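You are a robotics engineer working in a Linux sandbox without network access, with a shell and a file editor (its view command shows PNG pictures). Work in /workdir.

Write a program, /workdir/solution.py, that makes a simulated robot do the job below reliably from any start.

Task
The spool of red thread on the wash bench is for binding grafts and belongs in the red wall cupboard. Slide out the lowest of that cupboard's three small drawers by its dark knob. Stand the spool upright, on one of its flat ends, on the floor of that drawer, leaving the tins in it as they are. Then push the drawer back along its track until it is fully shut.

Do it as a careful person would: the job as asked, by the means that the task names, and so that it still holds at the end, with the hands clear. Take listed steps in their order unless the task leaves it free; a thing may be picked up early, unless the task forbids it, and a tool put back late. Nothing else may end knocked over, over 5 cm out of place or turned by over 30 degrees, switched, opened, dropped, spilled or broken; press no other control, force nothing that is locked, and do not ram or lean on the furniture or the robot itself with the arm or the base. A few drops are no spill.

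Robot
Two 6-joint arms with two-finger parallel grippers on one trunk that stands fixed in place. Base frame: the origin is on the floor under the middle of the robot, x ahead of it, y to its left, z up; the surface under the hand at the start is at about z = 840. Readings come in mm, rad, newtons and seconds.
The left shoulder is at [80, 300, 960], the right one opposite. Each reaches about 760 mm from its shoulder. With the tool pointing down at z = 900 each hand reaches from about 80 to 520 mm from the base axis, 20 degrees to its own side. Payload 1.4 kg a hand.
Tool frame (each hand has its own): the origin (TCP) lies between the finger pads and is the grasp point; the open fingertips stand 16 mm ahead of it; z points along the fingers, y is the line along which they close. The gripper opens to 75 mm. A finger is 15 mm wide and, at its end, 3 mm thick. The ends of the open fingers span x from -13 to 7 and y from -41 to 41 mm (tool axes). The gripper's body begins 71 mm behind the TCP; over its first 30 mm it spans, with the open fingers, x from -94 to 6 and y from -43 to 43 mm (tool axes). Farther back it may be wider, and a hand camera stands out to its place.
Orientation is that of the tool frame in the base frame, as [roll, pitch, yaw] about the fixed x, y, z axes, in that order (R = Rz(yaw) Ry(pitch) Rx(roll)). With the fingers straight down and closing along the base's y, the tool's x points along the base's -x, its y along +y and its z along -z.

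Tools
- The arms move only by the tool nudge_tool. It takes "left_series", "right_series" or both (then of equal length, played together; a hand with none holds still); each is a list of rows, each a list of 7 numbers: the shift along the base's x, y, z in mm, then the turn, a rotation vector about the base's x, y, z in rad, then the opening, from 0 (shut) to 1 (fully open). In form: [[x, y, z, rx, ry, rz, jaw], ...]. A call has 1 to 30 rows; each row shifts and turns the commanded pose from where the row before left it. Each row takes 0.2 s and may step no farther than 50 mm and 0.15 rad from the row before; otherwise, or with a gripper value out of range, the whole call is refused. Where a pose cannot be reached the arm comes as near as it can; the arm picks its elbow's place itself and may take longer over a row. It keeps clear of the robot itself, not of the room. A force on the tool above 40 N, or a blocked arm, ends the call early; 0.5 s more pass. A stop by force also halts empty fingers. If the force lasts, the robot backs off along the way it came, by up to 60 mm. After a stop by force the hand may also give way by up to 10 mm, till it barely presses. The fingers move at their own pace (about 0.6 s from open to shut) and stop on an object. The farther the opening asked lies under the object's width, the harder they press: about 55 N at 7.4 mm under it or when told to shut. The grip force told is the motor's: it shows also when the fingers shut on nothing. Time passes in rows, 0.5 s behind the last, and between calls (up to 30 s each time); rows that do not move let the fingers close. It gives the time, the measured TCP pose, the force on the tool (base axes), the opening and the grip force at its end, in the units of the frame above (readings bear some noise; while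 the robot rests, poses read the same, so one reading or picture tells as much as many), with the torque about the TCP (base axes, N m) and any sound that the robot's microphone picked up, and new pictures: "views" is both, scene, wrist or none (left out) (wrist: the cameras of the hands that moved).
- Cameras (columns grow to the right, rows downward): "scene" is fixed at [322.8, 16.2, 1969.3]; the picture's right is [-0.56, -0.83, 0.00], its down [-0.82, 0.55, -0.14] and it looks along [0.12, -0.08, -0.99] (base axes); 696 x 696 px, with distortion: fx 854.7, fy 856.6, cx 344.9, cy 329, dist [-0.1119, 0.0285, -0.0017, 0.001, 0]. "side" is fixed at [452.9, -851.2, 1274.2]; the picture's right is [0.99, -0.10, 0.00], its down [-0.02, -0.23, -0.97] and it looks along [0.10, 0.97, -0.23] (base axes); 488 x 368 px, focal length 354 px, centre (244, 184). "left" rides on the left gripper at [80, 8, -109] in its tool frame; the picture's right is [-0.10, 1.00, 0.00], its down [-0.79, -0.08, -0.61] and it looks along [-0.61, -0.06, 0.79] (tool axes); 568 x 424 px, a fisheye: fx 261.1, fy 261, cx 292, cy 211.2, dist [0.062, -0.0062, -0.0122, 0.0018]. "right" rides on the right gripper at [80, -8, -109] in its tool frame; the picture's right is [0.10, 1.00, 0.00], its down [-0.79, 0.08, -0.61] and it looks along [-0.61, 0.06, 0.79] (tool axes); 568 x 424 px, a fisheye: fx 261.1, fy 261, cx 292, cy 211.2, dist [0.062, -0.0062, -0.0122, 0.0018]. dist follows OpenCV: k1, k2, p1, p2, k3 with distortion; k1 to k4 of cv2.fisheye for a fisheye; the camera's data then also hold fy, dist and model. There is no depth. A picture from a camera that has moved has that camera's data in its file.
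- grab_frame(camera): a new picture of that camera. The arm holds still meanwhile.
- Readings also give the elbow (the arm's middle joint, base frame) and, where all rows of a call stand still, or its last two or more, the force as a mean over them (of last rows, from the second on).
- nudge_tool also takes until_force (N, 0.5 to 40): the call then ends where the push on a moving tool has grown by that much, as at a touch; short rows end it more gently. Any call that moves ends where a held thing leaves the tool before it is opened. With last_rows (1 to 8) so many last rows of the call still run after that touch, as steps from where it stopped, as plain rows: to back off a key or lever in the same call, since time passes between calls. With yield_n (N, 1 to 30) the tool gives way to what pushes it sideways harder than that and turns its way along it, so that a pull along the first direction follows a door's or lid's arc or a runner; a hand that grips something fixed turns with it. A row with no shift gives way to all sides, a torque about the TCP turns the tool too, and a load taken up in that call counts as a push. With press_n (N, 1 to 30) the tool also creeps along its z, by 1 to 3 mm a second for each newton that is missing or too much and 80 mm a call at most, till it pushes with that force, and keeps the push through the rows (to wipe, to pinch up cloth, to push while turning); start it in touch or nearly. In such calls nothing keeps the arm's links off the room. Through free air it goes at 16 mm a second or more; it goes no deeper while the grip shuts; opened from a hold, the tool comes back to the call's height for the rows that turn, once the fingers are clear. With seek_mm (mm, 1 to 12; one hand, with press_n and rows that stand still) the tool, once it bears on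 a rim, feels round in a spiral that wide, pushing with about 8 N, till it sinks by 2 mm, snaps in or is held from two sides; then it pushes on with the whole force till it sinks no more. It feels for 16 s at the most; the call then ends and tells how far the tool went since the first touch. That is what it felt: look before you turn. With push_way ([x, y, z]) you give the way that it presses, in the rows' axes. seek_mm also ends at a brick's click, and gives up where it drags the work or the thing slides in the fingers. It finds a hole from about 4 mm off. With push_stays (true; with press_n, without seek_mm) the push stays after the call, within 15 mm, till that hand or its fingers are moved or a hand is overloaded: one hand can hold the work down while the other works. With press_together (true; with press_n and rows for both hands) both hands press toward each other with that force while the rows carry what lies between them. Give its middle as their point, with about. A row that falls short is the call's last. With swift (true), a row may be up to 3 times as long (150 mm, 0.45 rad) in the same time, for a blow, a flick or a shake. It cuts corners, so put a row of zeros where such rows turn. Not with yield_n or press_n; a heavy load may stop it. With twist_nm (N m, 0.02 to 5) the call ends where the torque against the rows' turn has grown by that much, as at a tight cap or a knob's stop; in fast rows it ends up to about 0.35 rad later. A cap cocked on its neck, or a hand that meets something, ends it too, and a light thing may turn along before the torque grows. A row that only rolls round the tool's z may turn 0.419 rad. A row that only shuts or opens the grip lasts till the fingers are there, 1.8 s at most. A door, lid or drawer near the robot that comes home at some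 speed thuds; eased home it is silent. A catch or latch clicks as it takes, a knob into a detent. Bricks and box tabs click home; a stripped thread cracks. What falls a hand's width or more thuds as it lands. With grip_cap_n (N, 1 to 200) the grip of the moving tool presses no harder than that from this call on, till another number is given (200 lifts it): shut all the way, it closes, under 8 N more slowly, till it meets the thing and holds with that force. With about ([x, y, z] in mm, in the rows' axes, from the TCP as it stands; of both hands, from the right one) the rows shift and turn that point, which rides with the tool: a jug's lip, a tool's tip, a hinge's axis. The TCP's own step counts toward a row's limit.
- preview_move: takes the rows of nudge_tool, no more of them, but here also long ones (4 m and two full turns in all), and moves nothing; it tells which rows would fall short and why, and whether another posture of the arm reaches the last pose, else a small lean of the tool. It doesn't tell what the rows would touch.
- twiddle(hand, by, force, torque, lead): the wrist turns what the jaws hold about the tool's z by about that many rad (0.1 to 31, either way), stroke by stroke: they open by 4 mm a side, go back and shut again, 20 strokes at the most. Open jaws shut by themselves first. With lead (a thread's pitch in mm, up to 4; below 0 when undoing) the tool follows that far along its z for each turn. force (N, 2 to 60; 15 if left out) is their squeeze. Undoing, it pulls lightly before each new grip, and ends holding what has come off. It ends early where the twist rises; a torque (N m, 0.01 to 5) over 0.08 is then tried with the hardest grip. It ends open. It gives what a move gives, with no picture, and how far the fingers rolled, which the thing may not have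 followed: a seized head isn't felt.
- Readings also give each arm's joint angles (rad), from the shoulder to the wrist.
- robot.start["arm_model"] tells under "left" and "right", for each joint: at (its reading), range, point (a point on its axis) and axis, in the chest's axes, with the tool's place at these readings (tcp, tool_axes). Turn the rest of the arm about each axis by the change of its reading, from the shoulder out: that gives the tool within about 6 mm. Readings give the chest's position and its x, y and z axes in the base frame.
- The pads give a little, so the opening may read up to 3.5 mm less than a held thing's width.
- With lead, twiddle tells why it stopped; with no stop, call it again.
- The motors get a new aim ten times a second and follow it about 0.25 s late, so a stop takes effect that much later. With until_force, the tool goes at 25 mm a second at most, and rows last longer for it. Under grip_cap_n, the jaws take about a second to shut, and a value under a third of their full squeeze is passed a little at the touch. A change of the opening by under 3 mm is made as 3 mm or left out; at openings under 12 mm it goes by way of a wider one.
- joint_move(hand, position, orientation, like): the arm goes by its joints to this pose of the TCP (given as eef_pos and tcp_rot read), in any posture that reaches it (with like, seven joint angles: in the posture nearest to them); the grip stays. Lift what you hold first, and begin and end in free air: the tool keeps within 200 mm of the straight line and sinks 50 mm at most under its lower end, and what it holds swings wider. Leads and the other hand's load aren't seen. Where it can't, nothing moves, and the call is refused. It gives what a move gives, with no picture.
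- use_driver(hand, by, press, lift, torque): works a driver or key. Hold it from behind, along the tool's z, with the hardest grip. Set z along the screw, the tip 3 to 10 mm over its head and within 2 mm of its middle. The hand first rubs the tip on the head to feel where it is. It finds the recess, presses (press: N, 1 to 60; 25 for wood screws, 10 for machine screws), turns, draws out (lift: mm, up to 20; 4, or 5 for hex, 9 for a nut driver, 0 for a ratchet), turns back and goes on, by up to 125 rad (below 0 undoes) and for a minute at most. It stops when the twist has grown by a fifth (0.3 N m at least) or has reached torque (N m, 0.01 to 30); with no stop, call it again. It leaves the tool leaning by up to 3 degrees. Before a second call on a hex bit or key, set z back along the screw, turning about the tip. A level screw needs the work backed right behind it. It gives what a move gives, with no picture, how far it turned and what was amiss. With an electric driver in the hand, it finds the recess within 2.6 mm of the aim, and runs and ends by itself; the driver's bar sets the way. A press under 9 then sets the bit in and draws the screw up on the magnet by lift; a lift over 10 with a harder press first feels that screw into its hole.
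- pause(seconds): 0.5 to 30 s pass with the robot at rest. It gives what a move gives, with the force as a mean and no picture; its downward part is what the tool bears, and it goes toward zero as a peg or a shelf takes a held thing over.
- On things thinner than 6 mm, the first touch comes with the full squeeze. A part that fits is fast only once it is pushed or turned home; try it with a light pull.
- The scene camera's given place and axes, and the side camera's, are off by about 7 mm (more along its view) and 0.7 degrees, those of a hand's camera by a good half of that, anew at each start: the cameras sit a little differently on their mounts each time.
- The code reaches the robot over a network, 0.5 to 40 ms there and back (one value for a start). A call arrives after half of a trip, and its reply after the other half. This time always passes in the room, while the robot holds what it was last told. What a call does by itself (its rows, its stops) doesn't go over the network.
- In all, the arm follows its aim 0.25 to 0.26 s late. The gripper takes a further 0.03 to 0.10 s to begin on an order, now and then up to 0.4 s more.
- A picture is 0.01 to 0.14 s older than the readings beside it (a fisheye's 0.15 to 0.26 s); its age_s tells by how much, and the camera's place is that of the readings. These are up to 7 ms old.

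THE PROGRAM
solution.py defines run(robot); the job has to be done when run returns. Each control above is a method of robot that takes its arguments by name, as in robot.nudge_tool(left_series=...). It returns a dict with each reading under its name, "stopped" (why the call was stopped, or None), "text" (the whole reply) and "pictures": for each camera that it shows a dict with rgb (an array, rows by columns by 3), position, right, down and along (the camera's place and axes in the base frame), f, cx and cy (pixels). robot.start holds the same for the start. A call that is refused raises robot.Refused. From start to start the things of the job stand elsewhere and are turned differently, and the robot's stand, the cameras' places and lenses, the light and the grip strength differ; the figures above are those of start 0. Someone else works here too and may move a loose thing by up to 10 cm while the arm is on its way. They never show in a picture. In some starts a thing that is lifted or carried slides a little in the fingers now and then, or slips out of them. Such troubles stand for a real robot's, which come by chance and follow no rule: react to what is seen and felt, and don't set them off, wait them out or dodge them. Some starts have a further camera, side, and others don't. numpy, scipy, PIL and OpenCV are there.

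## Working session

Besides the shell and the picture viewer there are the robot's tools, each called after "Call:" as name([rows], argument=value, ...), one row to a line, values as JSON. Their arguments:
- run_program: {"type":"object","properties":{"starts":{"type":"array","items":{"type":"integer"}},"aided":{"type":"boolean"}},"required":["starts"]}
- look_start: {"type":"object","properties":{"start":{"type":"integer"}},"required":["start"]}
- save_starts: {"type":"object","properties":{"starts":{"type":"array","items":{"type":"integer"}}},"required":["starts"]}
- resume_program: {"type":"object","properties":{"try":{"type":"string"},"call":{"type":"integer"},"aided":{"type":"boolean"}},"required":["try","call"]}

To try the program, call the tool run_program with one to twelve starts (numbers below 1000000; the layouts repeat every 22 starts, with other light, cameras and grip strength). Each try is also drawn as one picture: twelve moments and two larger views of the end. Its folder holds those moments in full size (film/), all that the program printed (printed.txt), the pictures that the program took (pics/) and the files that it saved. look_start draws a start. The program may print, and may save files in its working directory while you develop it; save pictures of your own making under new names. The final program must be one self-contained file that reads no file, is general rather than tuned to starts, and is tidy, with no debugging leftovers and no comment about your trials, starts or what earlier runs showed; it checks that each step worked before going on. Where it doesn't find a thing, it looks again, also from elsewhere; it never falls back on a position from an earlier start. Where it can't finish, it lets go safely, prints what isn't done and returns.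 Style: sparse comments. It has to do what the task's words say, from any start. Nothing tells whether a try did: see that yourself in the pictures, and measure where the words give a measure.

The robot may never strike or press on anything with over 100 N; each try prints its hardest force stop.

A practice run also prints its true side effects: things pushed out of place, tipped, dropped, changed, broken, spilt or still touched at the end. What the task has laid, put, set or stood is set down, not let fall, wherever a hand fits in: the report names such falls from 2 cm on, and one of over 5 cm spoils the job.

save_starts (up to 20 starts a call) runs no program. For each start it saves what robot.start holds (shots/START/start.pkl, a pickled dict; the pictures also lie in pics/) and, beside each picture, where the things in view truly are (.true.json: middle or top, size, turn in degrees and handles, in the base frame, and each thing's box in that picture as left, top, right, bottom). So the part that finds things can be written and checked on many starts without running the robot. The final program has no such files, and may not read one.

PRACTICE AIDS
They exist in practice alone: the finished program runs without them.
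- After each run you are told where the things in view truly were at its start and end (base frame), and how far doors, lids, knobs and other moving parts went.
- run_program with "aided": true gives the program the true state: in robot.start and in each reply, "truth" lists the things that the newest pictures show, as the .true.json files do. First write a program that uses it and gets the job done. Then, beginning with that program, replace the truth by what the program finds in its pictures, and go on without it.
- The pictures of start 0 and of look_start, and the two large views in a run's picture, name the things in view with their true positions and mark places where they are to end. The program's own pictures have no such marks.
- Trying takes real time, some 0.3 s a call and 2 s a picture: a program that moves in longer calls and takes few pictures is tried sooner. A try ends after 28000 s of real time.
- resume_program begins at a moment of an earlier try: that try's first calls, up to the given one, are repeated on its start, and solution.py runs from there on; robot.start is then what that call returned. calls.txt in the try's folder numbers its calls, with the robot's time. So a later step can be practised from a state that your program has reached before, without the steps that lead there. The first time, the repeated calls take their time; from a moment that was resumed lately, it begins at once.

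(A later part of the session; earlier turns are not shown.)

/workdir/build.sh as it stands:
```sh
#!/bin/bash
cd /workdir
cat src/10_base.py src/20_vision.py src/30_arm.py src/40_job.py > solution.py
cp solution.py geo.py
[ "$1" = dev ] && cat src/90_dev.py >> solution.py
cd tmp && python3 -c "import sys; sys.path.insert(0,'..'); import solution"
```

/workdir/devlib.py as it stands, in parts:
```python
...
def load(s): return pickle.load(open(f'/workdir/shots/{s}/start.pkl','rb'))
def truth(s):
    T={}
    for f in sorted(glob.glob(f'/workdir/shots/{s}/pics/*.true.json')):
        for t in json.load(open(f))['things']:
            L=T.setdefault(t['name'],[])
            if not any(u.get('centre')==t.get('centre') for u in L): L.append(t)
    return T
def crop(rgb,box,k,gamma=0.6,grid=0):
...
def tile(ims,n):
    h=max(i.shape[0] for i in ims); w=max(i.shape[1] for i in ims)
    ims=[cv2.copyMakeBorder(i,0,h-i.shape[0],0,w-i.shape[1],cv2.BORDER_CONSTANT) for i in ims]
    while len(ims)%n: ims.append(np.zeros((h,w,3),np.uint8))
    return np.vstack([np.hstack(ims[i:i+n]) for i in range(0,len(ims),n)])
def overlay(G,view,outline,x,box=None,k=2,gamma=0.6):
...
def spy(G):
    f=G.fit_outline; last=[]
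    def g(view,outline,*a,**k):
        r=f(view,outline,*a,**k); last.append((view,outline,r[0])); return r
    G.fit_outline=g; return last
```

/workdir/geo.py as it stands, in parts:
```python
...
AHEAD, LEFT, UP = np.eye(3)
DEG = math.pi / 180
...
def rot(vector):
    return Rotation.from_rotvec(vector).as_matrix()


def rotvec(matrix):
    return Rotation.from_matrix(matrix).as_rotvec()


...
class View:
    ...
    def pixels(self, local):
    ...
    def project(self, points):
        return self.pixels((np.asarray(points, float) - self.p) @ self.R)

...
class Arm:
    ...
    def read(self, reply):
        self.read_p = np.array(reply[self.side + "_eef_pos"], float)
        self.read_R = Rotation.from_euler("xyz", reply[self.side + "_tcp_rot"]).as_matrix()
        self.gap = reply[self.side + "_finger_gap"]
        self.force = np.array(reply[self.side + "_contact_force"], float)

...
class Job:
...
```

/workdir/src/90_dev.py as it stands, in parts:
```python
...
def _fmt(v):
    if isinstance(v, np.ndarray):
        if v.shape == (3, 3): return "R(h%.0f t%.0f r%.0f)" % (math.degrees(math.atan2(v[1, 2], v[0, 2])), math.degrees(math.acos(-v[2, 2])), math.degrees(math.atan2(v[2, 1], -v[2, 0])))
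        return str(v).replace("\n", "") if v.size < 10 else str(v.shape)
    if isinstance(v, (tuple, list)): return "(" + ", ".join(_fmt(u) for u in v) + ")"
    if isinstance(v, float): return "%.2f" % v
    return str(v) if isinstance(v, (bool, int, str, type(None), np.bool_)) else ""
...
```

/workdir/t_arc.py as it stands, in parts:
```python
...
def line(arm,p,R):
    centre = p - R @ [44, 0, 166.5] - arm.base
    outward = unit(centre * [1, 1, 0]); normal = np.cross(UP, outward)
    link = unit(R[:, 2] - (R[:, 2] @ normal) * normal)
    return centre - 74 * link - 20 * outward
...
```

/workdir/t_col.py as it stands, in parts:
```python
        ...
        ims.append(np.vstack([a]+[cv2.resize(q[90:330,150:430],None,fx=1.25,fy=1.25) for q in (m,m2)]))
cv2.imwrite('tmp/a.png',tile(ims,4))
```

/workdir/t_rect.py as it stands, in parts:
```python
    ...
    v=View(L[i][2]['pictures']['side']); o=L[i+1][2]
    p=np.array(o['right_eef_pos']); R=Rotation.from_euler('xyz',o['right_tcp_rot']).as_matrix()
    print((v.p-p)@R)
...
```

Call:
run_program(starts=[13,19,6,8], aided=true)

```text
start 13: the program ran to its end; ended at 56 s after 32 calls; force stops 0; side effects: none; picture: runs/011_start13/film.png
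truly, at the start (base frame, mm): grafting drawer middle [692.0, -30.0, 1158.0], slid to 0.0 (shut 0.0, open 158.0); thread spool middle [779.0, -279.0, 862.0], turned -111.0 degrees; soap tablet middle [545.0, -300.0, 849.0], turned -90.0 degrees; soap tablet middle [545.0, -355.0, 849.0], turned -78.0 degrees; well pump switch middle [476.0, 325.0, 752.0], turned to -30.0 degrees (shut -30.0, open 30.0); priming cock middle [515.0, 432.0, 830.0], turned to -0.0 degrees (shut 0.0, open 90.0); soap tablet middle [615.0, -300.0, 849.0], turned -66.0 degrees; soap tablet middle [615.0, -355.0, 849.0], turned -54.0 degrees; peg drawer middle [523.0, -456.0, 702.0], slid to 0.0 (shut 0.0, open 360.0); dish cloth middle [440.0, -616.0, 841.0], its own corners [[308.0, -544.0, 841.0], [309.0, -548.0, 843.0], [569.0, -548.0, 843.0], [570.0, -547.0, 841.0]], 53% lying open; pot of basil middle [710.0, -521.0, 965.0], turned -90.0 degrees; hand pump lever middle [170.0, 636.0, 993.0], turned to -0.0 degrees (shut 0.0, open 35.0); suction valve middle [335.0, 600.0, 580.0], turned to 90.0 degrees (shut 0.0, open 90.0)
truly, at the end (base frame, mm): grafting drawer middle [533.0, -30.0, 1158.0], slid to 158.4 (shut 0.0, open 158.0); thread spool middle [779.0, -279.0, 862.0], turned -111.0 degrees; grafting drawer top [572.0, -30.0, 1139.0], turned -90.0 degrees; soap tablet middle [615.0, -300.0, 849.0], turned -66.0 degrees; soap tablet middle [545.0, -300.0, 849.0], turned -90.0 degrees; soap tablet middle [615.0, -355.0, 849.0], turned -54.0 degrees; soap tablet middle [545.0, -355.0, 849.0], turned -78.0 degrees; grafting wax tin middle [523.0, 88.0, 1150.0], turned -96.0 degrees; pot of basil middle [710.0, -521.0, 965.0], turned -90.0 degrees; grafting wax tin middle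 [524.0, -29.0, 1150.0], turned -96.0 degrees; button drawer middle [736.0, -333.0, 1276.0], slid to 0.0 (shut 0.0, open 115.0); dish cloth middle [440.0, -616.0, 841.0], its own corners [[308.0, -544.0, 841.0], [309.0, -548.0, 843.0], [569.0, -548.0, 843.0], [570.0, -547.0, 841.0]], 53% lying open; elastic drawer middle [736.0, -448.0, 1276.0], slid to 0.0 (shut 0.0, open 115.0); priming cock middle [515.0, 432.0, 830.0], turned to -0.0 degrees (shut 0.0, open 90.0); well pump switch middle [476.0, 325.0, 752.0], turned to -30.0 degrees (shut -30.0, open 30.0); well pump plug middle [838.0, -20.0, 950.0], turned -90.0 degrees
truly, parts that move: grafting drawer slides from 0 (shut) to 158 (open) mm: 0 at the start, 0 to 158.4 on the way, 158.4 at the end; well pump switch turns from -30 (shut) to 30 (open) degrees: -30 at the start, -30 to -30 on the way, -30 at the end; priming cock turns from 0 (shut) to 90 (open) degrees: -0 at the start, -0 to -0 on the way, -0 at the end; peg drawer slides from 0 (shut) to 360 (open) mm: 0 at the start, 0 to 0 on the way, 0 at the end; hand pump lever turns from 0 (shut) to 35 (open) degrees: -0 at the start, -0 to -0 on the way, -0 at the end; suction valve turns from 0 (shut) to 90 (open) degrees: 90 at the start, 90 to 90 on the way, 90 at the end; plant tag drawer slides from 0 (shut) to 158 (open) mm: 0 at the start, 0 to 0 on the way, 0 at the end; button drawer slides from 0 (shut) to 115 (open) mm: 0 at the start, 0 to 0 on the way, 0 at the end
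Not done: there is no room to grip the spool

start 19: the program ran to its end; ended at 54 s after 31 calls; force stops 0; side effects: none; picture: runs/011_start19/film.png
truly, at the start (base frame, mm): grafting drawer middle [742.0, 20.0, 1158.0], slid to 0.0 (shut 0.0, open 158.0); thread spool middle [760.0, -250.0, 862.0], turned -118.0 degrees; well pump switch middle [526.0, 375.0, 752.0], turned to -30.0 degrees (shut -30.0, open 30.0); soap tablet middle [606.0, -305.0, 849.0], turned -78.0 degrees; soap tablet middle [606.0, -250.0, 849.0], turned -90.0 degrees; priming cock middle [565.0, 482.0, 830.0], turned to -0.0 degrees (shut 0.0, open 90.0); peg drawer middle [573.0, -406.0, 702.0], slid to 0.0 (shut 0.0, open 360.0); soap tablet middle [676.0, -305.0, 849.0], turned -54.0 degrees; soap tablet middle [676.0, -250.0, 849.0], turned -66.0 degrees; dish cloth middle [490.0, -566.0, 841.0], its own corners [[358.0, -494.0, 841.0], [359.0, -498.0, 843.0], [619.0, -498.0, 843.0], [620.0, -497.0, 841.0]], 53% lying open; pot of basil middle [760.0, -471.0, 965.0], turned -90.0 degrees; hand pump lever middle [220.0, 686.0, 993.0], turned to -0.0 degrees (shut 0.0, open 35.0)
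truly, at the end (base frame, mm): grafting drawer middle [583.0, 20.0, 1158.0], slid to 158.4 (shut 0.0, open 158.0); thread spool middle [760.0, -250.0, 862.0], turned -118.0 degrees; grafting drawer top [622.0, 20.0, 1139.0], turned -90.0 degrees; soap tablet middle [606.0, -250.0, 849.0], turned -90.0 degrees; soap tablet middle [606.0, -305.0, 849.0], turned -78.0 degrees; soap tablet middle [676.0, -250.0, 849.0], turned -66.0 degrees; soap tablet middle [676.0, -305.0, 849.0], turned -54.0 degrees; grafting wax tin middle [573.0, 138.0, 1150.0], turned -96.0 degrees; grafting wax tin middle [574.0, 21.0, 1150.0], turned -96.0 degrees; pot of basil middle [760.0, -471.0, 965.0], turned -90.0 degrees; peg drawer middle [573.0, -406.0, 702.0], slid to 0.0 (shut 0.0, open 360.0); dish cloth middle [490.0, -566.0, 841.0], its own corners [[358.0, -494.0, 841.0], [359.0, -498.0, 843.0], [619.0, -498.0, 843.0], [620.0, -497.0, 841.0]], 53% lying open; button drawer middle [786.0, -283.0, 1276.0], slid to 0.0 (shut 0.0, open 115.0); elastic drawer middle [786.0, -398.0, 1276.0], slid to 0.0 (shut 0.0, open 115.0); well pump switch middle [526.0, 375.0, 752.0], turned to -30.0 degrees (shut -30.0, open 30.0); plant tag drawer middle [742.0, 20.0, 1247.0], slid to 0.0 (shut 0.0, open 158.0)
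truly, parts that move: grafting drawer slides from 0 (shut) to 158 (open) mm: 0 at the start, 0 to 158.4 on the way, 158.4 at the end; well pump switch turns from -30 (shut) to 30 (open) degrees: -30 at the start, -30 to -30 on the way, -30 at the end; priming cock turns from 0 (shut) to 90 (open) degrees: -0 at the start, -0 to -0 on the way, -0 at the end; peg drawer slides from 0 (shut) to 360 (open) mm: 0 at the start, 0 to 0 on the way, 0 at the end; hand pump lever turns from 0 (shut) to 35 (open) degrees: -0 at the start, -0 to -0 on the way, -0 at the end; plant tag drawer slides from 0 (shut) to 158 (open) mm: 0 at the start, 0 to 0 on the way, 0 at the end; raffia drawer slides from 0 (shut) to 158 (open) mm: 0 at the start, 0 to 0 on the way, 0 at the end; button drawer slides from 0 (shut) to 115 (open) mm: 0 at the start, 0 to 0 on the way, 0 at the end
Not done: there is no room to grip the spool

start 6: the program ran to its end; ended at 52 s after 31 calls; force stops 0; side effects: none; picture: runs/011_start6/film.png
truly, at the start (base frame, mm): grafting drawer middle [692.0, 20.0, 1158.0], slid to 0.0 (shut 0.0, open 158.0); thread spool middle [476.0, -237.0, 862.0], turned -178.0 degrees; soap tablet middle [409.0, -305.0, 849.0], turned -54.0 degrees; soap tablet middle [409.0, -250.0, 849.0], turned -66.0 degrees; soap tablet middle [339.0, -305.0, 849.0], turned -78.0 degrees; soap tablet middle [339.0, -250.0, 849.0], turned -90.0 degrees; well pump switch middle [476.0, 375.0, 752.0], turned to -30.0 degrees (shut -30.0, open 30.0); priming cock middle [515.0, 482.0, 830.0], turned to -0.0 degrees (shut 0.0, open 90.0); peg drawer middle [523.0, -406.0, 702.0], slid to 0.0 (shut 0.0, open 360.0); dish cloth middle [440.0, -566.0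, 841.0], its own corners [[308.0, -494.0, 841.0], [309.0, -498.0, 843.0], [569.0, -498.0, 843.0], [570.0, -497.0, 841.0]], 53% lying open; pot of basil middle [710.0, -471.0, 965.0], turned -90.0 degrees
truly, at the end (base frame, mm): grafting drawer middle [533.0, 20.0, 1158.0], slid to 158.4 (shut 0.0, open 158.0); thread spool middle [476.0, -237.0, 862.0], turned -178.0 degrees; grafting drawer top [572.0, 20.0, 1139.0], turned -90.0 degrees; soap tablet middle [339.0, -250.0, 849.0], turned -90.0 degrees; soap tablet middle [339.0, -305.0, 849.0], turned -78.0 degrees; soap tablet middle [409.0, -250.0, 849.0], turned -66.0 degrees; soap tablet middle [409.0, -305.0, 849.0], turned -54.0 degrees; grafting wax tin middle [523.0, 138.0, 1150.0], turned -96.0 degrees; grafting wax tin middle [524.0, 21.0, 1150.0], turned -96.0 degrees; dish cloth middle [440.0, -566.0, 841.0], its own corners [[308.0, -494.0, 841.0], [309.0, -498.0, 843.0], [569.0, -498.0, 843.0], [570.0, -497.0, 841.0]], 53% lying open; peg drawer middle [523.0, -406.0, 702.0], slid to 0.0 (shut 0.0, open 360.0); plant tag drawer middle [692.0, 20.0, 1247.0], slid to 0.0 (shut 0.0, open 158.0); well pump switch middle [476.0, 375.0, 752.0], turned to -30.0 degrees (shut -30.0, open 30.0); priming cock middle [515.0, 482.0, 830.0], turned to -0.0 degrees (shut 0.0, open 90.0); raffia drawer middle [692.0, 20.0, 1335.0], slid to 0.0 (shut 0.0, open 158.0); pot of basil middle [710.0, -471.0, 965.0], turned -90.0 degrees
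truly, parts that move: grafting drawer slides from 0 (shut) to 158 (open) mm: 0 at the start, 0 to 158.4 on the way, 158.4 at the end; well pump switch turns from -30 (shut) to 30 (open) degrees: -30 at the start, -30 to -30 on the way, -30 at the end; priming cock turns from 0 (shut) to 90 (open) degrees: -0 at the start, -0 to -0 on the way, -0 at the end; peg drawer slides from 0 (shut) to 360 (open) mm: 0 at the start, 0 to 0 on the way, 0 at the end; plant tag drawer slides from 0 (shut) to 158 (open) mm: 0 at the start, 0 to 0 on the way, 0 at the end; raffia drawer slides from 0 (shut) to 158 (open) mm: 0 at the start, 0 to 0 on the way, 0 at the end; button drawer slides from 0 (shut) to 115 (open) mm: 0 at the start, 0 to 0 on the way, 0 at the end; elastic drawer slides from 0 (shut) to 115 (open) mm: 0 at the start, 0 to 0 on the way, 0 at the end
CRASH %.0f)" % (math.degrees(math.atan2(v[1, 2], v[0, 2])), math.degrees(math.acos(-v[2, 2])), math.degrees(math.atan2(v[2, 1], -v[2, 0])))
                                                                                                                    ~~~~~~~~~^^^^^^^^^^
ValueError: math domain error

start 8: the program ran to its end; ended at 53 s after 31 calls; force stops 0; side effects: none; picture: runs/011_start8/film.png
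truly, at the start (base frame, mm): grafting drawer middle [692.0, 20.0, 1158.0], slid to 0.0 (shut 0.0, open 158.0); thread spool middle [727.0, -216.0, 862.0], turned -89.0 degrees; soap tablet middle [483.0, -305.0, 849.0], turned -78.0 degrees; soap tablet middle [483.0, -250.0, 849.0], turned -90.0 degrees; soap tablet middle [553.0, -305.0, 849.0], turned -54.0 degrees; soap tablet middle [553.0, -250.0, 849.0], turned -66.0 degrees; well pump switch middle [476.0, 375.0, 752.0], turned to -30.0 degrees (shut -30.0, open 30.0); priming cock middle [515.0, 482.0, 830.0], turned to -0.0 degrees (shut 0.0, open 90.0); peg drawer middle [523.0, -406.0, 702.0], slid to 0.0 (shut 0.0, open 360.0); dish cloth middle [440.0, -566.0, 841.0], its own corners [[308.0, -494.0, 841.0], [309.0, -498.0, 843.0], [569.0, -498.0, 843.0], [570.0, -497.0, 841.0]], 53% lying open; pot of basil middle [710.0, -471.0, 965.0], turned -90.0 degrees
truly, at the end (base frame, mm): grafting drawer middle [533.0, 20.0, 1158.0], slid to 158.4 (shut 0.0, open 158.0); thread spool middle [727.0, -216.0, 862.0], turned -89.0 degrees; grafting drawer top [572.0, 20.0, 1139.0], turned -90.0 degrees; soap tablet middle [553.0, -250.0, 849.0], turned -66.0 degrees; soap tablet middle [553.0, -305.0, 849.0], turned -54.0 degrees; soap tablet middle [483.0, -250.0, 849.0], turned -90.0 degrees; soap tablet middle [483.0, -305.0, 849.0], turned -78.0 degrees; grafting wax tin middle [523.0, 138.0, 1150.0], turned -96.0 degrees; grafting wax tin middle [524.0, 21.0, 1150.0], turned -96.0 degrees; pot of basil middle [710.0, -471.0, 965.0], turned -90.0 degrees; peg drawer middle [523.0, -406.0, 702.0], slid to 0.0 (shut 0.0, open 360.0); button drawer middle [736.0, -283.0, 1276.0], slid to 0.0 (shut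 0.0, open 115.0); dish cloth middle [440.0, -566.0, 841.0], its own corners [[308.0, -494.0, 841.0], [309.0, -498.0, 843.0], [569.0, -498.0, 843.0], [570.0, -497.0, 841.0]], 53% lying open; elastic drawer middle [736.0, -398.0, 1276.0], slid to 0.0 (shut 0.0, open 115.0); well pump plug middle [838.0, 30.0, 950.0], turned -90.0 degrees; plant tag drawer middle [692.0, 20.0, 1247.0], slid to 0.0 (shut 0.0, open 158.0)
truly, parts that move: grafting drawer slides from 0 (shut) to 158 (open) mm: 0 at the start, 0 to 158.4 on the way, 158.4 at the end; well pump switch turns from -30 (shut) to 30 (open) degrees: -30 at the start, -30 to -30 on the way, -30 at the end; priming cock turns from 0 (shut) to 90 (open) degrees: -0 at the start, -0 to -0 on the way, -0 at the end; peg drawer slides from 0 (shut) to 360 (open) mm: 0 at the start, 0 to 0 on the way, 0 at the end; plant tag drawer slides from 0 (shut) to 158 (open) mm: 0 at the start, 0 to 0 on the way, 0 at the end; raffia drawer slides from 0 (shut) to 158 (open) mm: 0 at the start, 0 to 0 on the way, 0 at the end; button drawer slides from 0 (shut) to 115 (open) mm: 0 at the start, 0 to 0 on the way, 0 at the end; elastic drawer slides from 0 (shut) to 115 (open) mm: 0 at the start, 0 to 0 on the way, 0 at the end
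CRASH %.0f)" % (math.degrees(math.atan2(v[1, 2], v[0, 2])), math.degrees(math.acos(-v[2, 2])), math.degrees(math.atan2(v[2, 1], -v[2, 0])))
                                                                                                                    ~~~~~~~~~^^^^^^^^^^
ValueError: math domain error
```

```bash
cd /workdir && python3 - <<'E'
d=open('src/90_dev.py').read()
d=d.replace("if v.shape == (3, 3): return","if v.shape == (3, 3) and np.abs(v).max() < 1.01: return")
open('src/90_dev.py','w').write(d)
E
cat >> devlib.py <<'E'
class End(Exception): pass
class Replay:
    Refused=ValueError
    def __init__(s,run,stop=None):
        s.L,s.F=pickle.load(open(glob.glob(f'/workdir/runs/{run}')[0]+'/log.pkl','rb')); s.start=s.L[0][2]; s.i=0; s.stop=stop or len(s.L)-1
    def __getattr__(s,name):
        def f(**k):
            s.i+=1
            if s.i>s.stop or s.L[s.i][0]!=name: raise End((s.i,name))
            return s.L[s.i][2]
        return f
E
cat > t_clut.py <<'E'
import geo as G, sys
from geo import *
from devlib import *
np.set_printoptions(precision=1, suppress=True, linewidth=200)
ims=[]
for run in sys.argv[1:]:
    r=Replay(run); j=Job(r); cap=[]
    f=j.clutter
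    def c(view,centre):
        o=f(view,centre); cap.append((view,centre,o,r.i,j.right.bias.copy(),np.degrees(rotvec(j.right.twist)))); return o
    j.clutter=c
    try: j.run()
    except (End,Failed) as e: print(run,repr(e))
    for view,centre,o,i,b,tw in cap[:1]:
        T=r.L[i][2]['truth']; tc=[t['centre'] for t in T if t['name']=='thread spool'][0]
        print('  centre',centre,'true',tc,'bias',b,tw,'origin',j.cupboard.origin,'read',r.L[i][2]['right_eef_pos'])
        im=crop(np.clip(view.rgb,0,255).astype(np.uint8),(110,0,470,300),1)
        for u,v in view.project(o): cv2.circle(im,(int(u-110),int(v)),0,(0,255,0),-1)
        m=np.zeros((300,360,3),np.uint8); P=lambda p:(int(180-(p[1]-centre[1])*1),int(60-(p[0]-centre[0])*1))
        for p in o: cv2.circle(m,P(p),1,(0,255,0),-1)
        cv2.circle(m,P(centre),15,(0,0,255)); cv2.line(m,P([900,j.cupboard.origin[1]-200]),P([300,j.cupboard.origin[1]-200]),(255,255,0))
        for t in T:
            if t['name']=='soap tablet':
                q=np.array(t['centre'])-tc+centre+np.array([[20,15,0],[20,-15,0],[-20,-15,0],[-20,15,0]])@rot(t['yaw']*DEG*UP).T
                cv2.polylines(m,[np.array([P(p) for p in q])],True,(255,255,255))
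        ims.append(np.vstack([im,m]))
cv2.imwrite('tmp/a.png',tile(ims,4))
E
./build.sh; python3 t_clut.py 011_start13 011_start19 011_start6 011_start8
```

```text
011_start13 Failed('there is no room to grip the spool')Traceback (most recent call last):
  File "/workdir/t_clut.py", line 16, in <module>
    print('  centre',centre,'true',tc,'bias',b,tw,'origin',j.cupboard.origin,'read',r.L[i][2]['right_eef_pos'])
                                                                                    ~~~~~~~~~^^^^^^^^^^^^^^^^^
KeyError: 'right_eef_pos'
```

View /workdir/tmp/a.png

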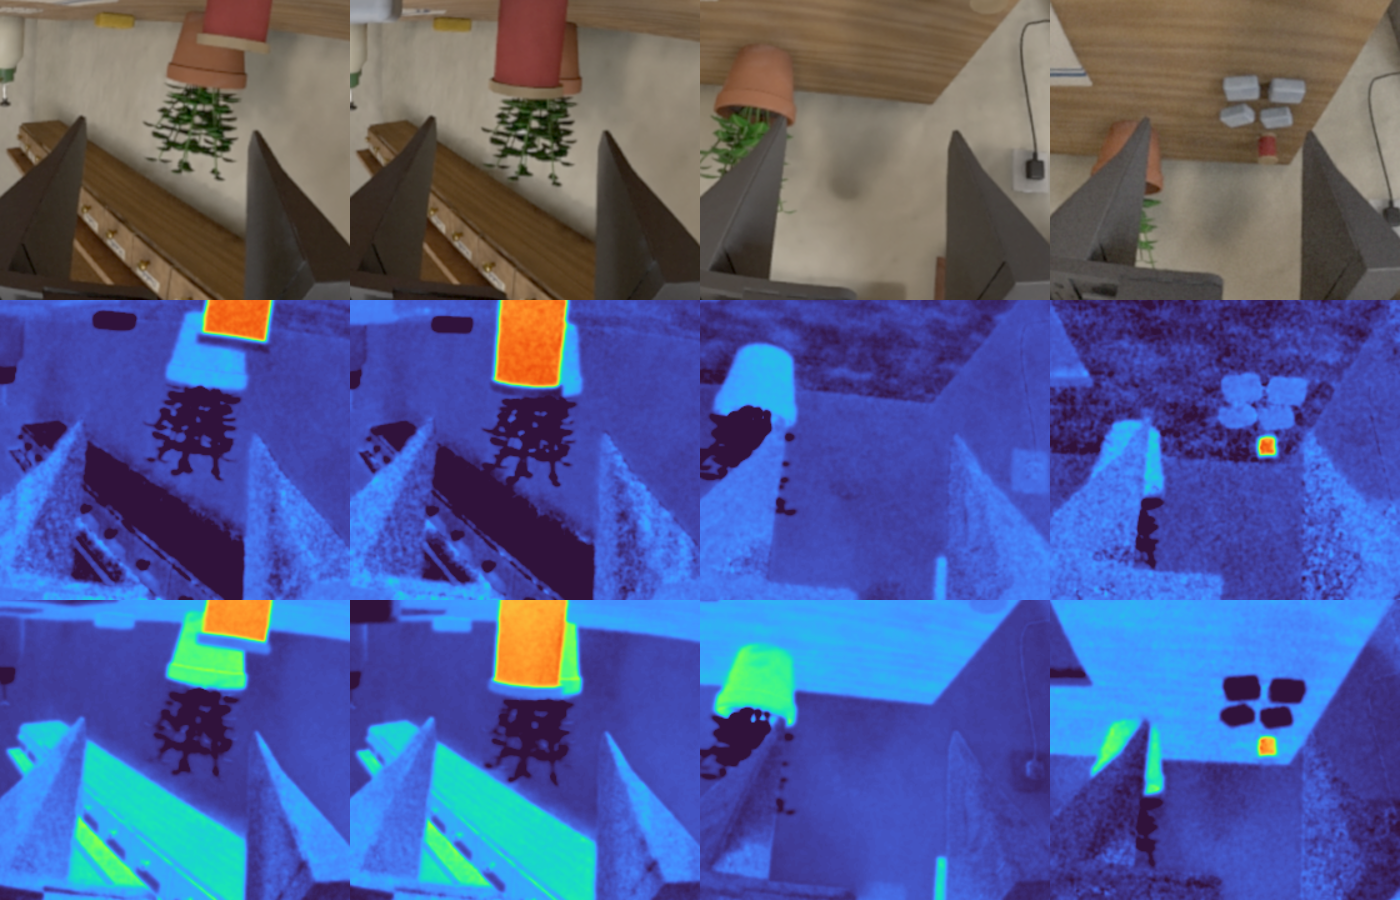

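```bash
cd /workdir && sed -i "s/,'read',r.L\[i\]\[2\]\['right_eef_pos'\])/)/" t_clut.py && python3 t_clut.py 011_start13 011_start19 011_start6 011_start8 && grep -h "fit_spool" runs/011_*/dev.txt
```

```text
011_start13 Failed('there is no room to grip the spool')
  centre [ 789.8 -272.2  862.1] true [779.0, -279.0, 862.0] bias [-0.   0.  -4.2] [0.9 0.2 0. ] origin [ 600.7  -29.1 1157.1]
011_start19 Failed('there is no room to grip the spool')
  centre [ 802.4 -231.   861.2] true [760.0, -250.0, 862.0] bias [  0.    0.  -28.1] [0.4 0.8 0. ] origin [ 639.8   22.2 1156.2]
011_start6 End((32, 'nudge_tool'))
  centre [ 478.1 -244.   862. ] true [476.0, -237.0, 862.0] bias [0.  0.  3.3] [-0.7 -1.7  0. ] origin [ 582.2   17.3 1157. ]
011_start8 End((32, 'nudge_tool'))
  centre [ 726.1 -208.   862. ] true [727.0, -216.0, 862.0] bias [ 0.   0.  -1.6] [0.3 1.5 0. ] origin [ 597.3   21.2 1157. ]
56 fit_spool -> ([ 790.2 -273.8  866.5], [-0.  0.  1.], 1.00) lean [-0.2  0.9]
54 fit_spool -> ([ 803.5 -231.5  892.1], [-0.  0.  1.], 0.97) lean [-0.8  0.4]
52 fit_spool -> ([ 475.  -242.8  855. ], [ 0. -0.  1.], 1.00) lean [ 1.7 -0.7]
53 fit_spool -> ([ 728.8 -208.4  866.9], [-0.  0.  1.], 1.00) lean [-1.5  0.3]
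```

View /workdir/tmp/a.png

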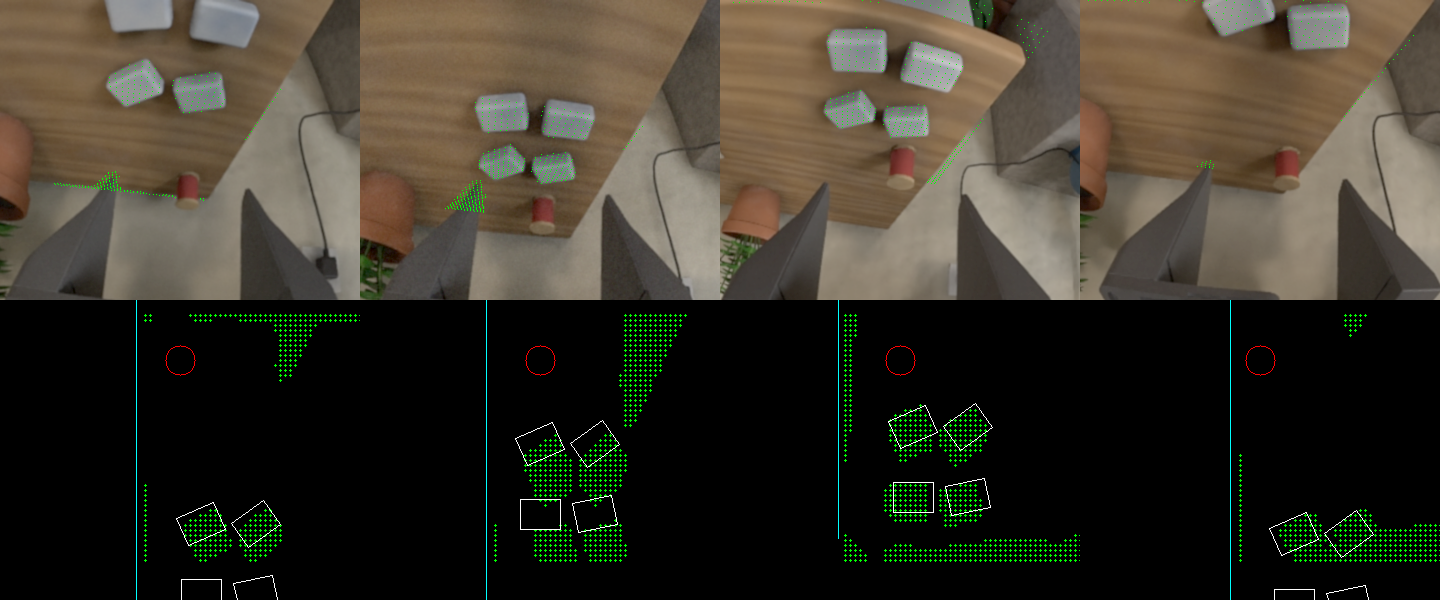

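```bash
cd /workdir && cat > t_z.py <<'E'
import geo as G, sys
from geo import *
from devlib import *
np.set_printoptions(precision=1, suppress=True, linewidth=200)
ims=[]
for run in sys.argv[1:]:
    r=Replay(run); j=Job(r); last=spy(G)
    try: j.run()
    except (End,Failed) as e: pass
    view,outline,x=last[-1]
    P=np.concatenate([view.pixels(g[1]) for g in outline(x)]); c=P.mean(0).astype(int); box=(c[0]-24,c[1]-28,c[0]+24,c[1]+28)
    a=overlay(G,view,outline,x,box,7,.7)
    ch=np.clip(view.rgb @ np.float32([1, -1.75, 0.3]) + 40,0,None); ch=np.repeat((ch*255/ch[box[1]:box[3],box[0]:box[2]].max()).clip(0,255).astype(np.uint8)[...,None],3,2)
    ims.append(np.vstack([a,crop(ch,box,7,1)]))
    row=view.rgb[c[1]-2:c[1]+3,c[0]-16:c[0]+17:1].mean(0)
    print(run); print(row.T.round().astype(int))
cv2.imwrite('tmp/a.png',tile(ims,4))
E
python3 t_z.py 011_start13 011_start19 011_start6 011_start8
```

```text
011_start13
[[26 26 27 27 27 30 33 34 37 38 40 43 47 51 57 62 66 70 72 75 77 78 79 80 79 77 73 65 57 50 48 48 47]
 [16 16 17 17 17 17 14 10  7  6  6  8 10 12 14 16 18 20 21 22 22 22 23 23 23 23 25 28 31 33 33 34 34]
 [ 7  7  7  7  7  8  7  5  4  3  4  5  7  9 12 14 16 17 18 19 20 20 20 21 21 21 21 20 20 20 20 20 20]]
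011_start19
[[37 39 39 38 36 36 37 39 45 51 54 56 58 59 61 63 64 63 62 63 63 62 61 61 62 62 61 60 59 56 52 49 49]
 [26 28 28 28 26 25 27 28 33 39 42 43 45 47 47 49 50 49 48 48 49 48 47 48 48 47 46 45 45 42 38 34 33]
 [16 18 17 16 14 12 13 14 19 24 25 26 28 30 31 31 32 31 30 31 31 31 30 30 31 30 29 28 27 25 21 19 19]]
011_start6
[[35 35 35 40 47 52 54 55 56 58 60 64 68 72 75 79 83 87 90 92 94 97 98 98 97 94 88 80 74 72 72 74 76]
 [22 20 18 16 15 14 14 14 14 15 16 17 19 21 22 23 25 26 28 29 30 31 31 31 31 33 37 43 47 50 52 54 55]
 [11 10  9  9 11 12 12 12 12 13 13 15 16 17 18 20 21 23 24 25 26 27 27 28 28 28 29 31 32 34 35 36 37]]
011_start8
[[40 39 39 39 40 42 43 46 49 51 52 53 55 58 63 68 73 78 83 86 88 90 92 93 94 94 93 90 85 78 71 71 78]
 [25 25 25 25 24 21 16 12 10 10 10 11 12 12 14 17 18 20 22 23 24 24 25 26 27 26 26 27 29 33 40 48 59]
 [11 11 11 12 11 10  8  6  6  6  7  7  8  8 10 12 14 16 17 18 19 19 20 21 21 21 21 21 21 22 24 30 42]]
```

View /workdir/tmp/a.png

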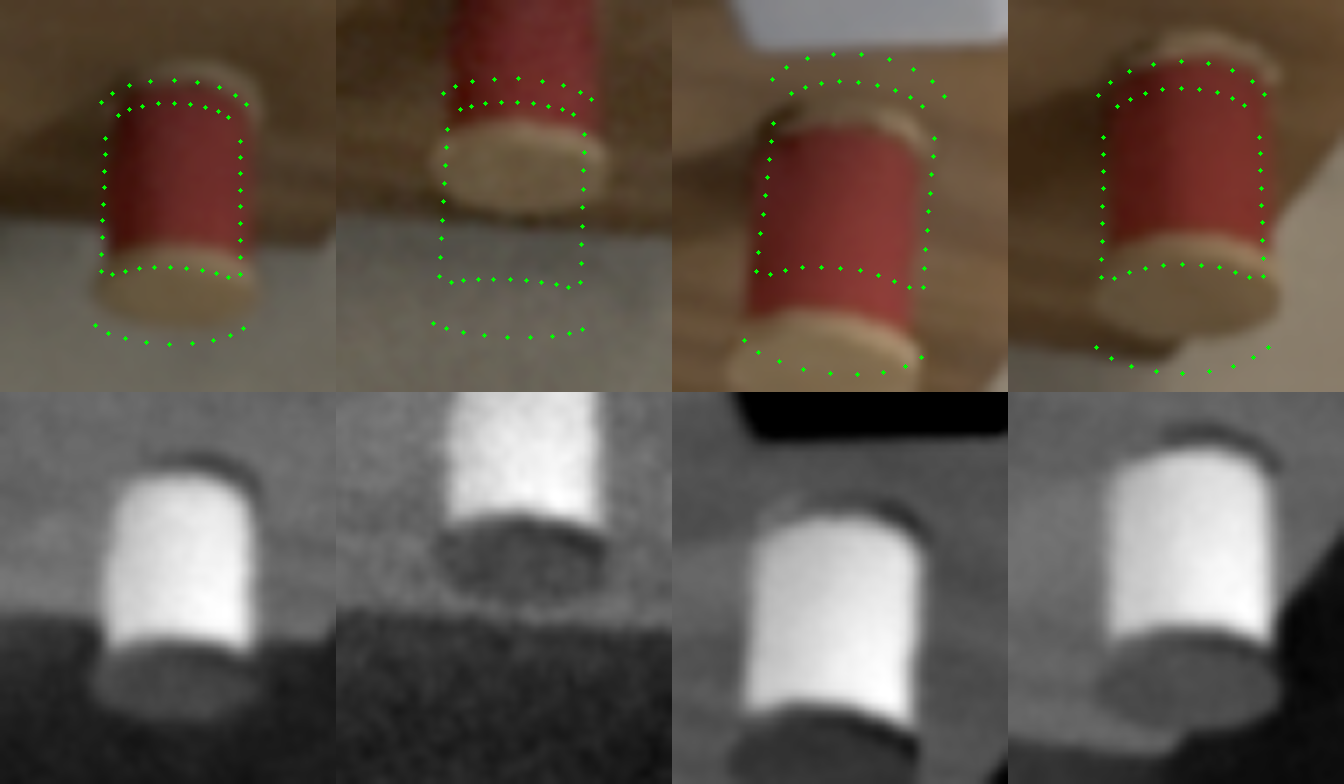

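```bash
cd /workdir && cat > t_z.py <<'E'
import geo as G, sys, copy
from geo import *
from devlib import *
np.set_printoptions(precision=1, suppress=True, linewidth=200)
ims=[]; fo=G.fit_outline; last=[]
def g(view,outline,sigma,*a,**k):
    r=fo(view,outline,sigma,*a,**k)
    if len(sigma)==6:
        P=np.concatenate([view.pixels(g[1]) for g in outline(r[0])]); c=P.mean(0).astype(int); box=(c[0]-24,c[1]-28,c[0]+24,c[1]+28)
        last.append((overlay(G,view,outline,r[0],box,7,.7),view.p.copy(),view.f,r[0]))
    return r
G.fit_outline=g
for run in sys.argv[1:]:
    r=Replay(run); j=Job(r)
    try: j.run()
    except (End,Failed) as e: pass
    ims.append(last[-1][0]); T=[t for t in r.L[min(r.i,len(r.L)-1)][2]['truth'] if 'spool' in t['name']][0]
    print(run,last[-1][1:],T, j.right.mount-j.right.given_mount)
cv2.imwrite('tmp/a.png',tile(ims,4))
E
python3 t_z.py 011_start13 011_start19 011_start6 011_start8; python3 -c "
from devlib import *
print([truth(s)['thread spool'][0]['size'] for s in range(40)])"
```

```text
011_start13 (array([ 461.5, -335.5, 1018.7]), array([261.1, 261. ]), array([-20.1,  -3.3,  14.6,  -0. ,  -0. ,  -0. ])) {'name': 'thread spool', 'centre': [779.0, -279.0, 862.0], 'size': [32.0, 30.0, 44.0], 'yaw': -111.0, 'tilt': 0, 'foot_top_z': [840.0, 884.0]} [ 2.7  1.9 -1.6]
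011_start19 (array([ 459.9, -286.2, 1015.7]), array([261.1, 261. ]), array([-34.7,  -5.5,  17.1,  -0. ,  -0. ,  -0. ])) {'name': 'thread spool', 'centre': [760.0, -250.0, 862.0], 'size': [32.0, 30.0, 44.0], 'yaw': -118.0, 'tilt': 0, 'foot_top_z': [840.0, 884.0]} [ 7.9 -1.5 -3.6]
011_start6 (array([ 213.9, -285.5, 1010.6]), array([261.1, 261. ]), array([0.3, 0.2, 6.9, 0. , 0. , 0. ])) {'name': 'thread spool', 'centre': [476.0, -237.0, 862.0], 'size': [32.0, 30.0, 44.0], 'yaw': -178.0, 'tilt': 0, 'foot_top_z': [840.0, 884.0]} [4.7 3.2 3.1]
011_start8 (array([ 468.6, -305. , 1021.8]), array([261.1, 261. ]), array([-10.3,  -3.5,  13.4,  -0. ,  -0. ,   0. ])) {'name': 'thread spool', 'centre': [727.0, -216.0, 862.0], 'size': [32.0, 30.0, 44.0], 'yaw': -89.0, 'tilt': 0, 'foot_top_z': [840.0, 884.0]} [-4.4 -7.3 -3. ]
[[32.0, 30.0, 44.0], [32.0, 30.0, 44.0], [32.0, 30.0, 44.0], [32.0, 30.0, 44.0], [32.0, 30.0, 44.0], [32.0, 30.0, 44.0], [32.0, 30.0, 44.0], [32.0, 30.0, 44.0], [32.0, 30.0, 44.0], [32.0, 30.0, 44.0], [32.0, 30.0, 44.0], [32.0, 30.0, 44.0], [32.0, 30.0, 44.0], [32.0, 30.0, 44.0], [32.0, 30.0, 44.0], [32.0, 30.0, 44.0], [32.0, 30.0, 44.0], [32.0, 30.0, 44.0], [32.0, 30.0, 44.0], [32.0, 30.0, 44.0], [32.0, 30.0, 44.0], [32.0, 30.0, 44.0], [32.0, 30.0, 44.0], [32.0, 30.0, 44.0], [32.0, 30.0, 44.0], [32.0, 30.0, 44.0], [32.0, 30.0, 44.0], [32.0, 30.0, 44.0], [32.0, 30.0, 44.0], [32.0, 30.0, 44.0], [32.0, 30.0, 44.0], [32.0, 30.0, 44.0], [32.0, 30.0, 44.0], [32.0, 30.0, 44.0], [32.0, 30.0, 44.0], [32.0, 30.0, 44.0], [32.0, 30.0, 44.0], [32.0, 30.0, 44.0], [32.0, 30.0, 44.0], [32.0, 30.0, 44.0]]
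```

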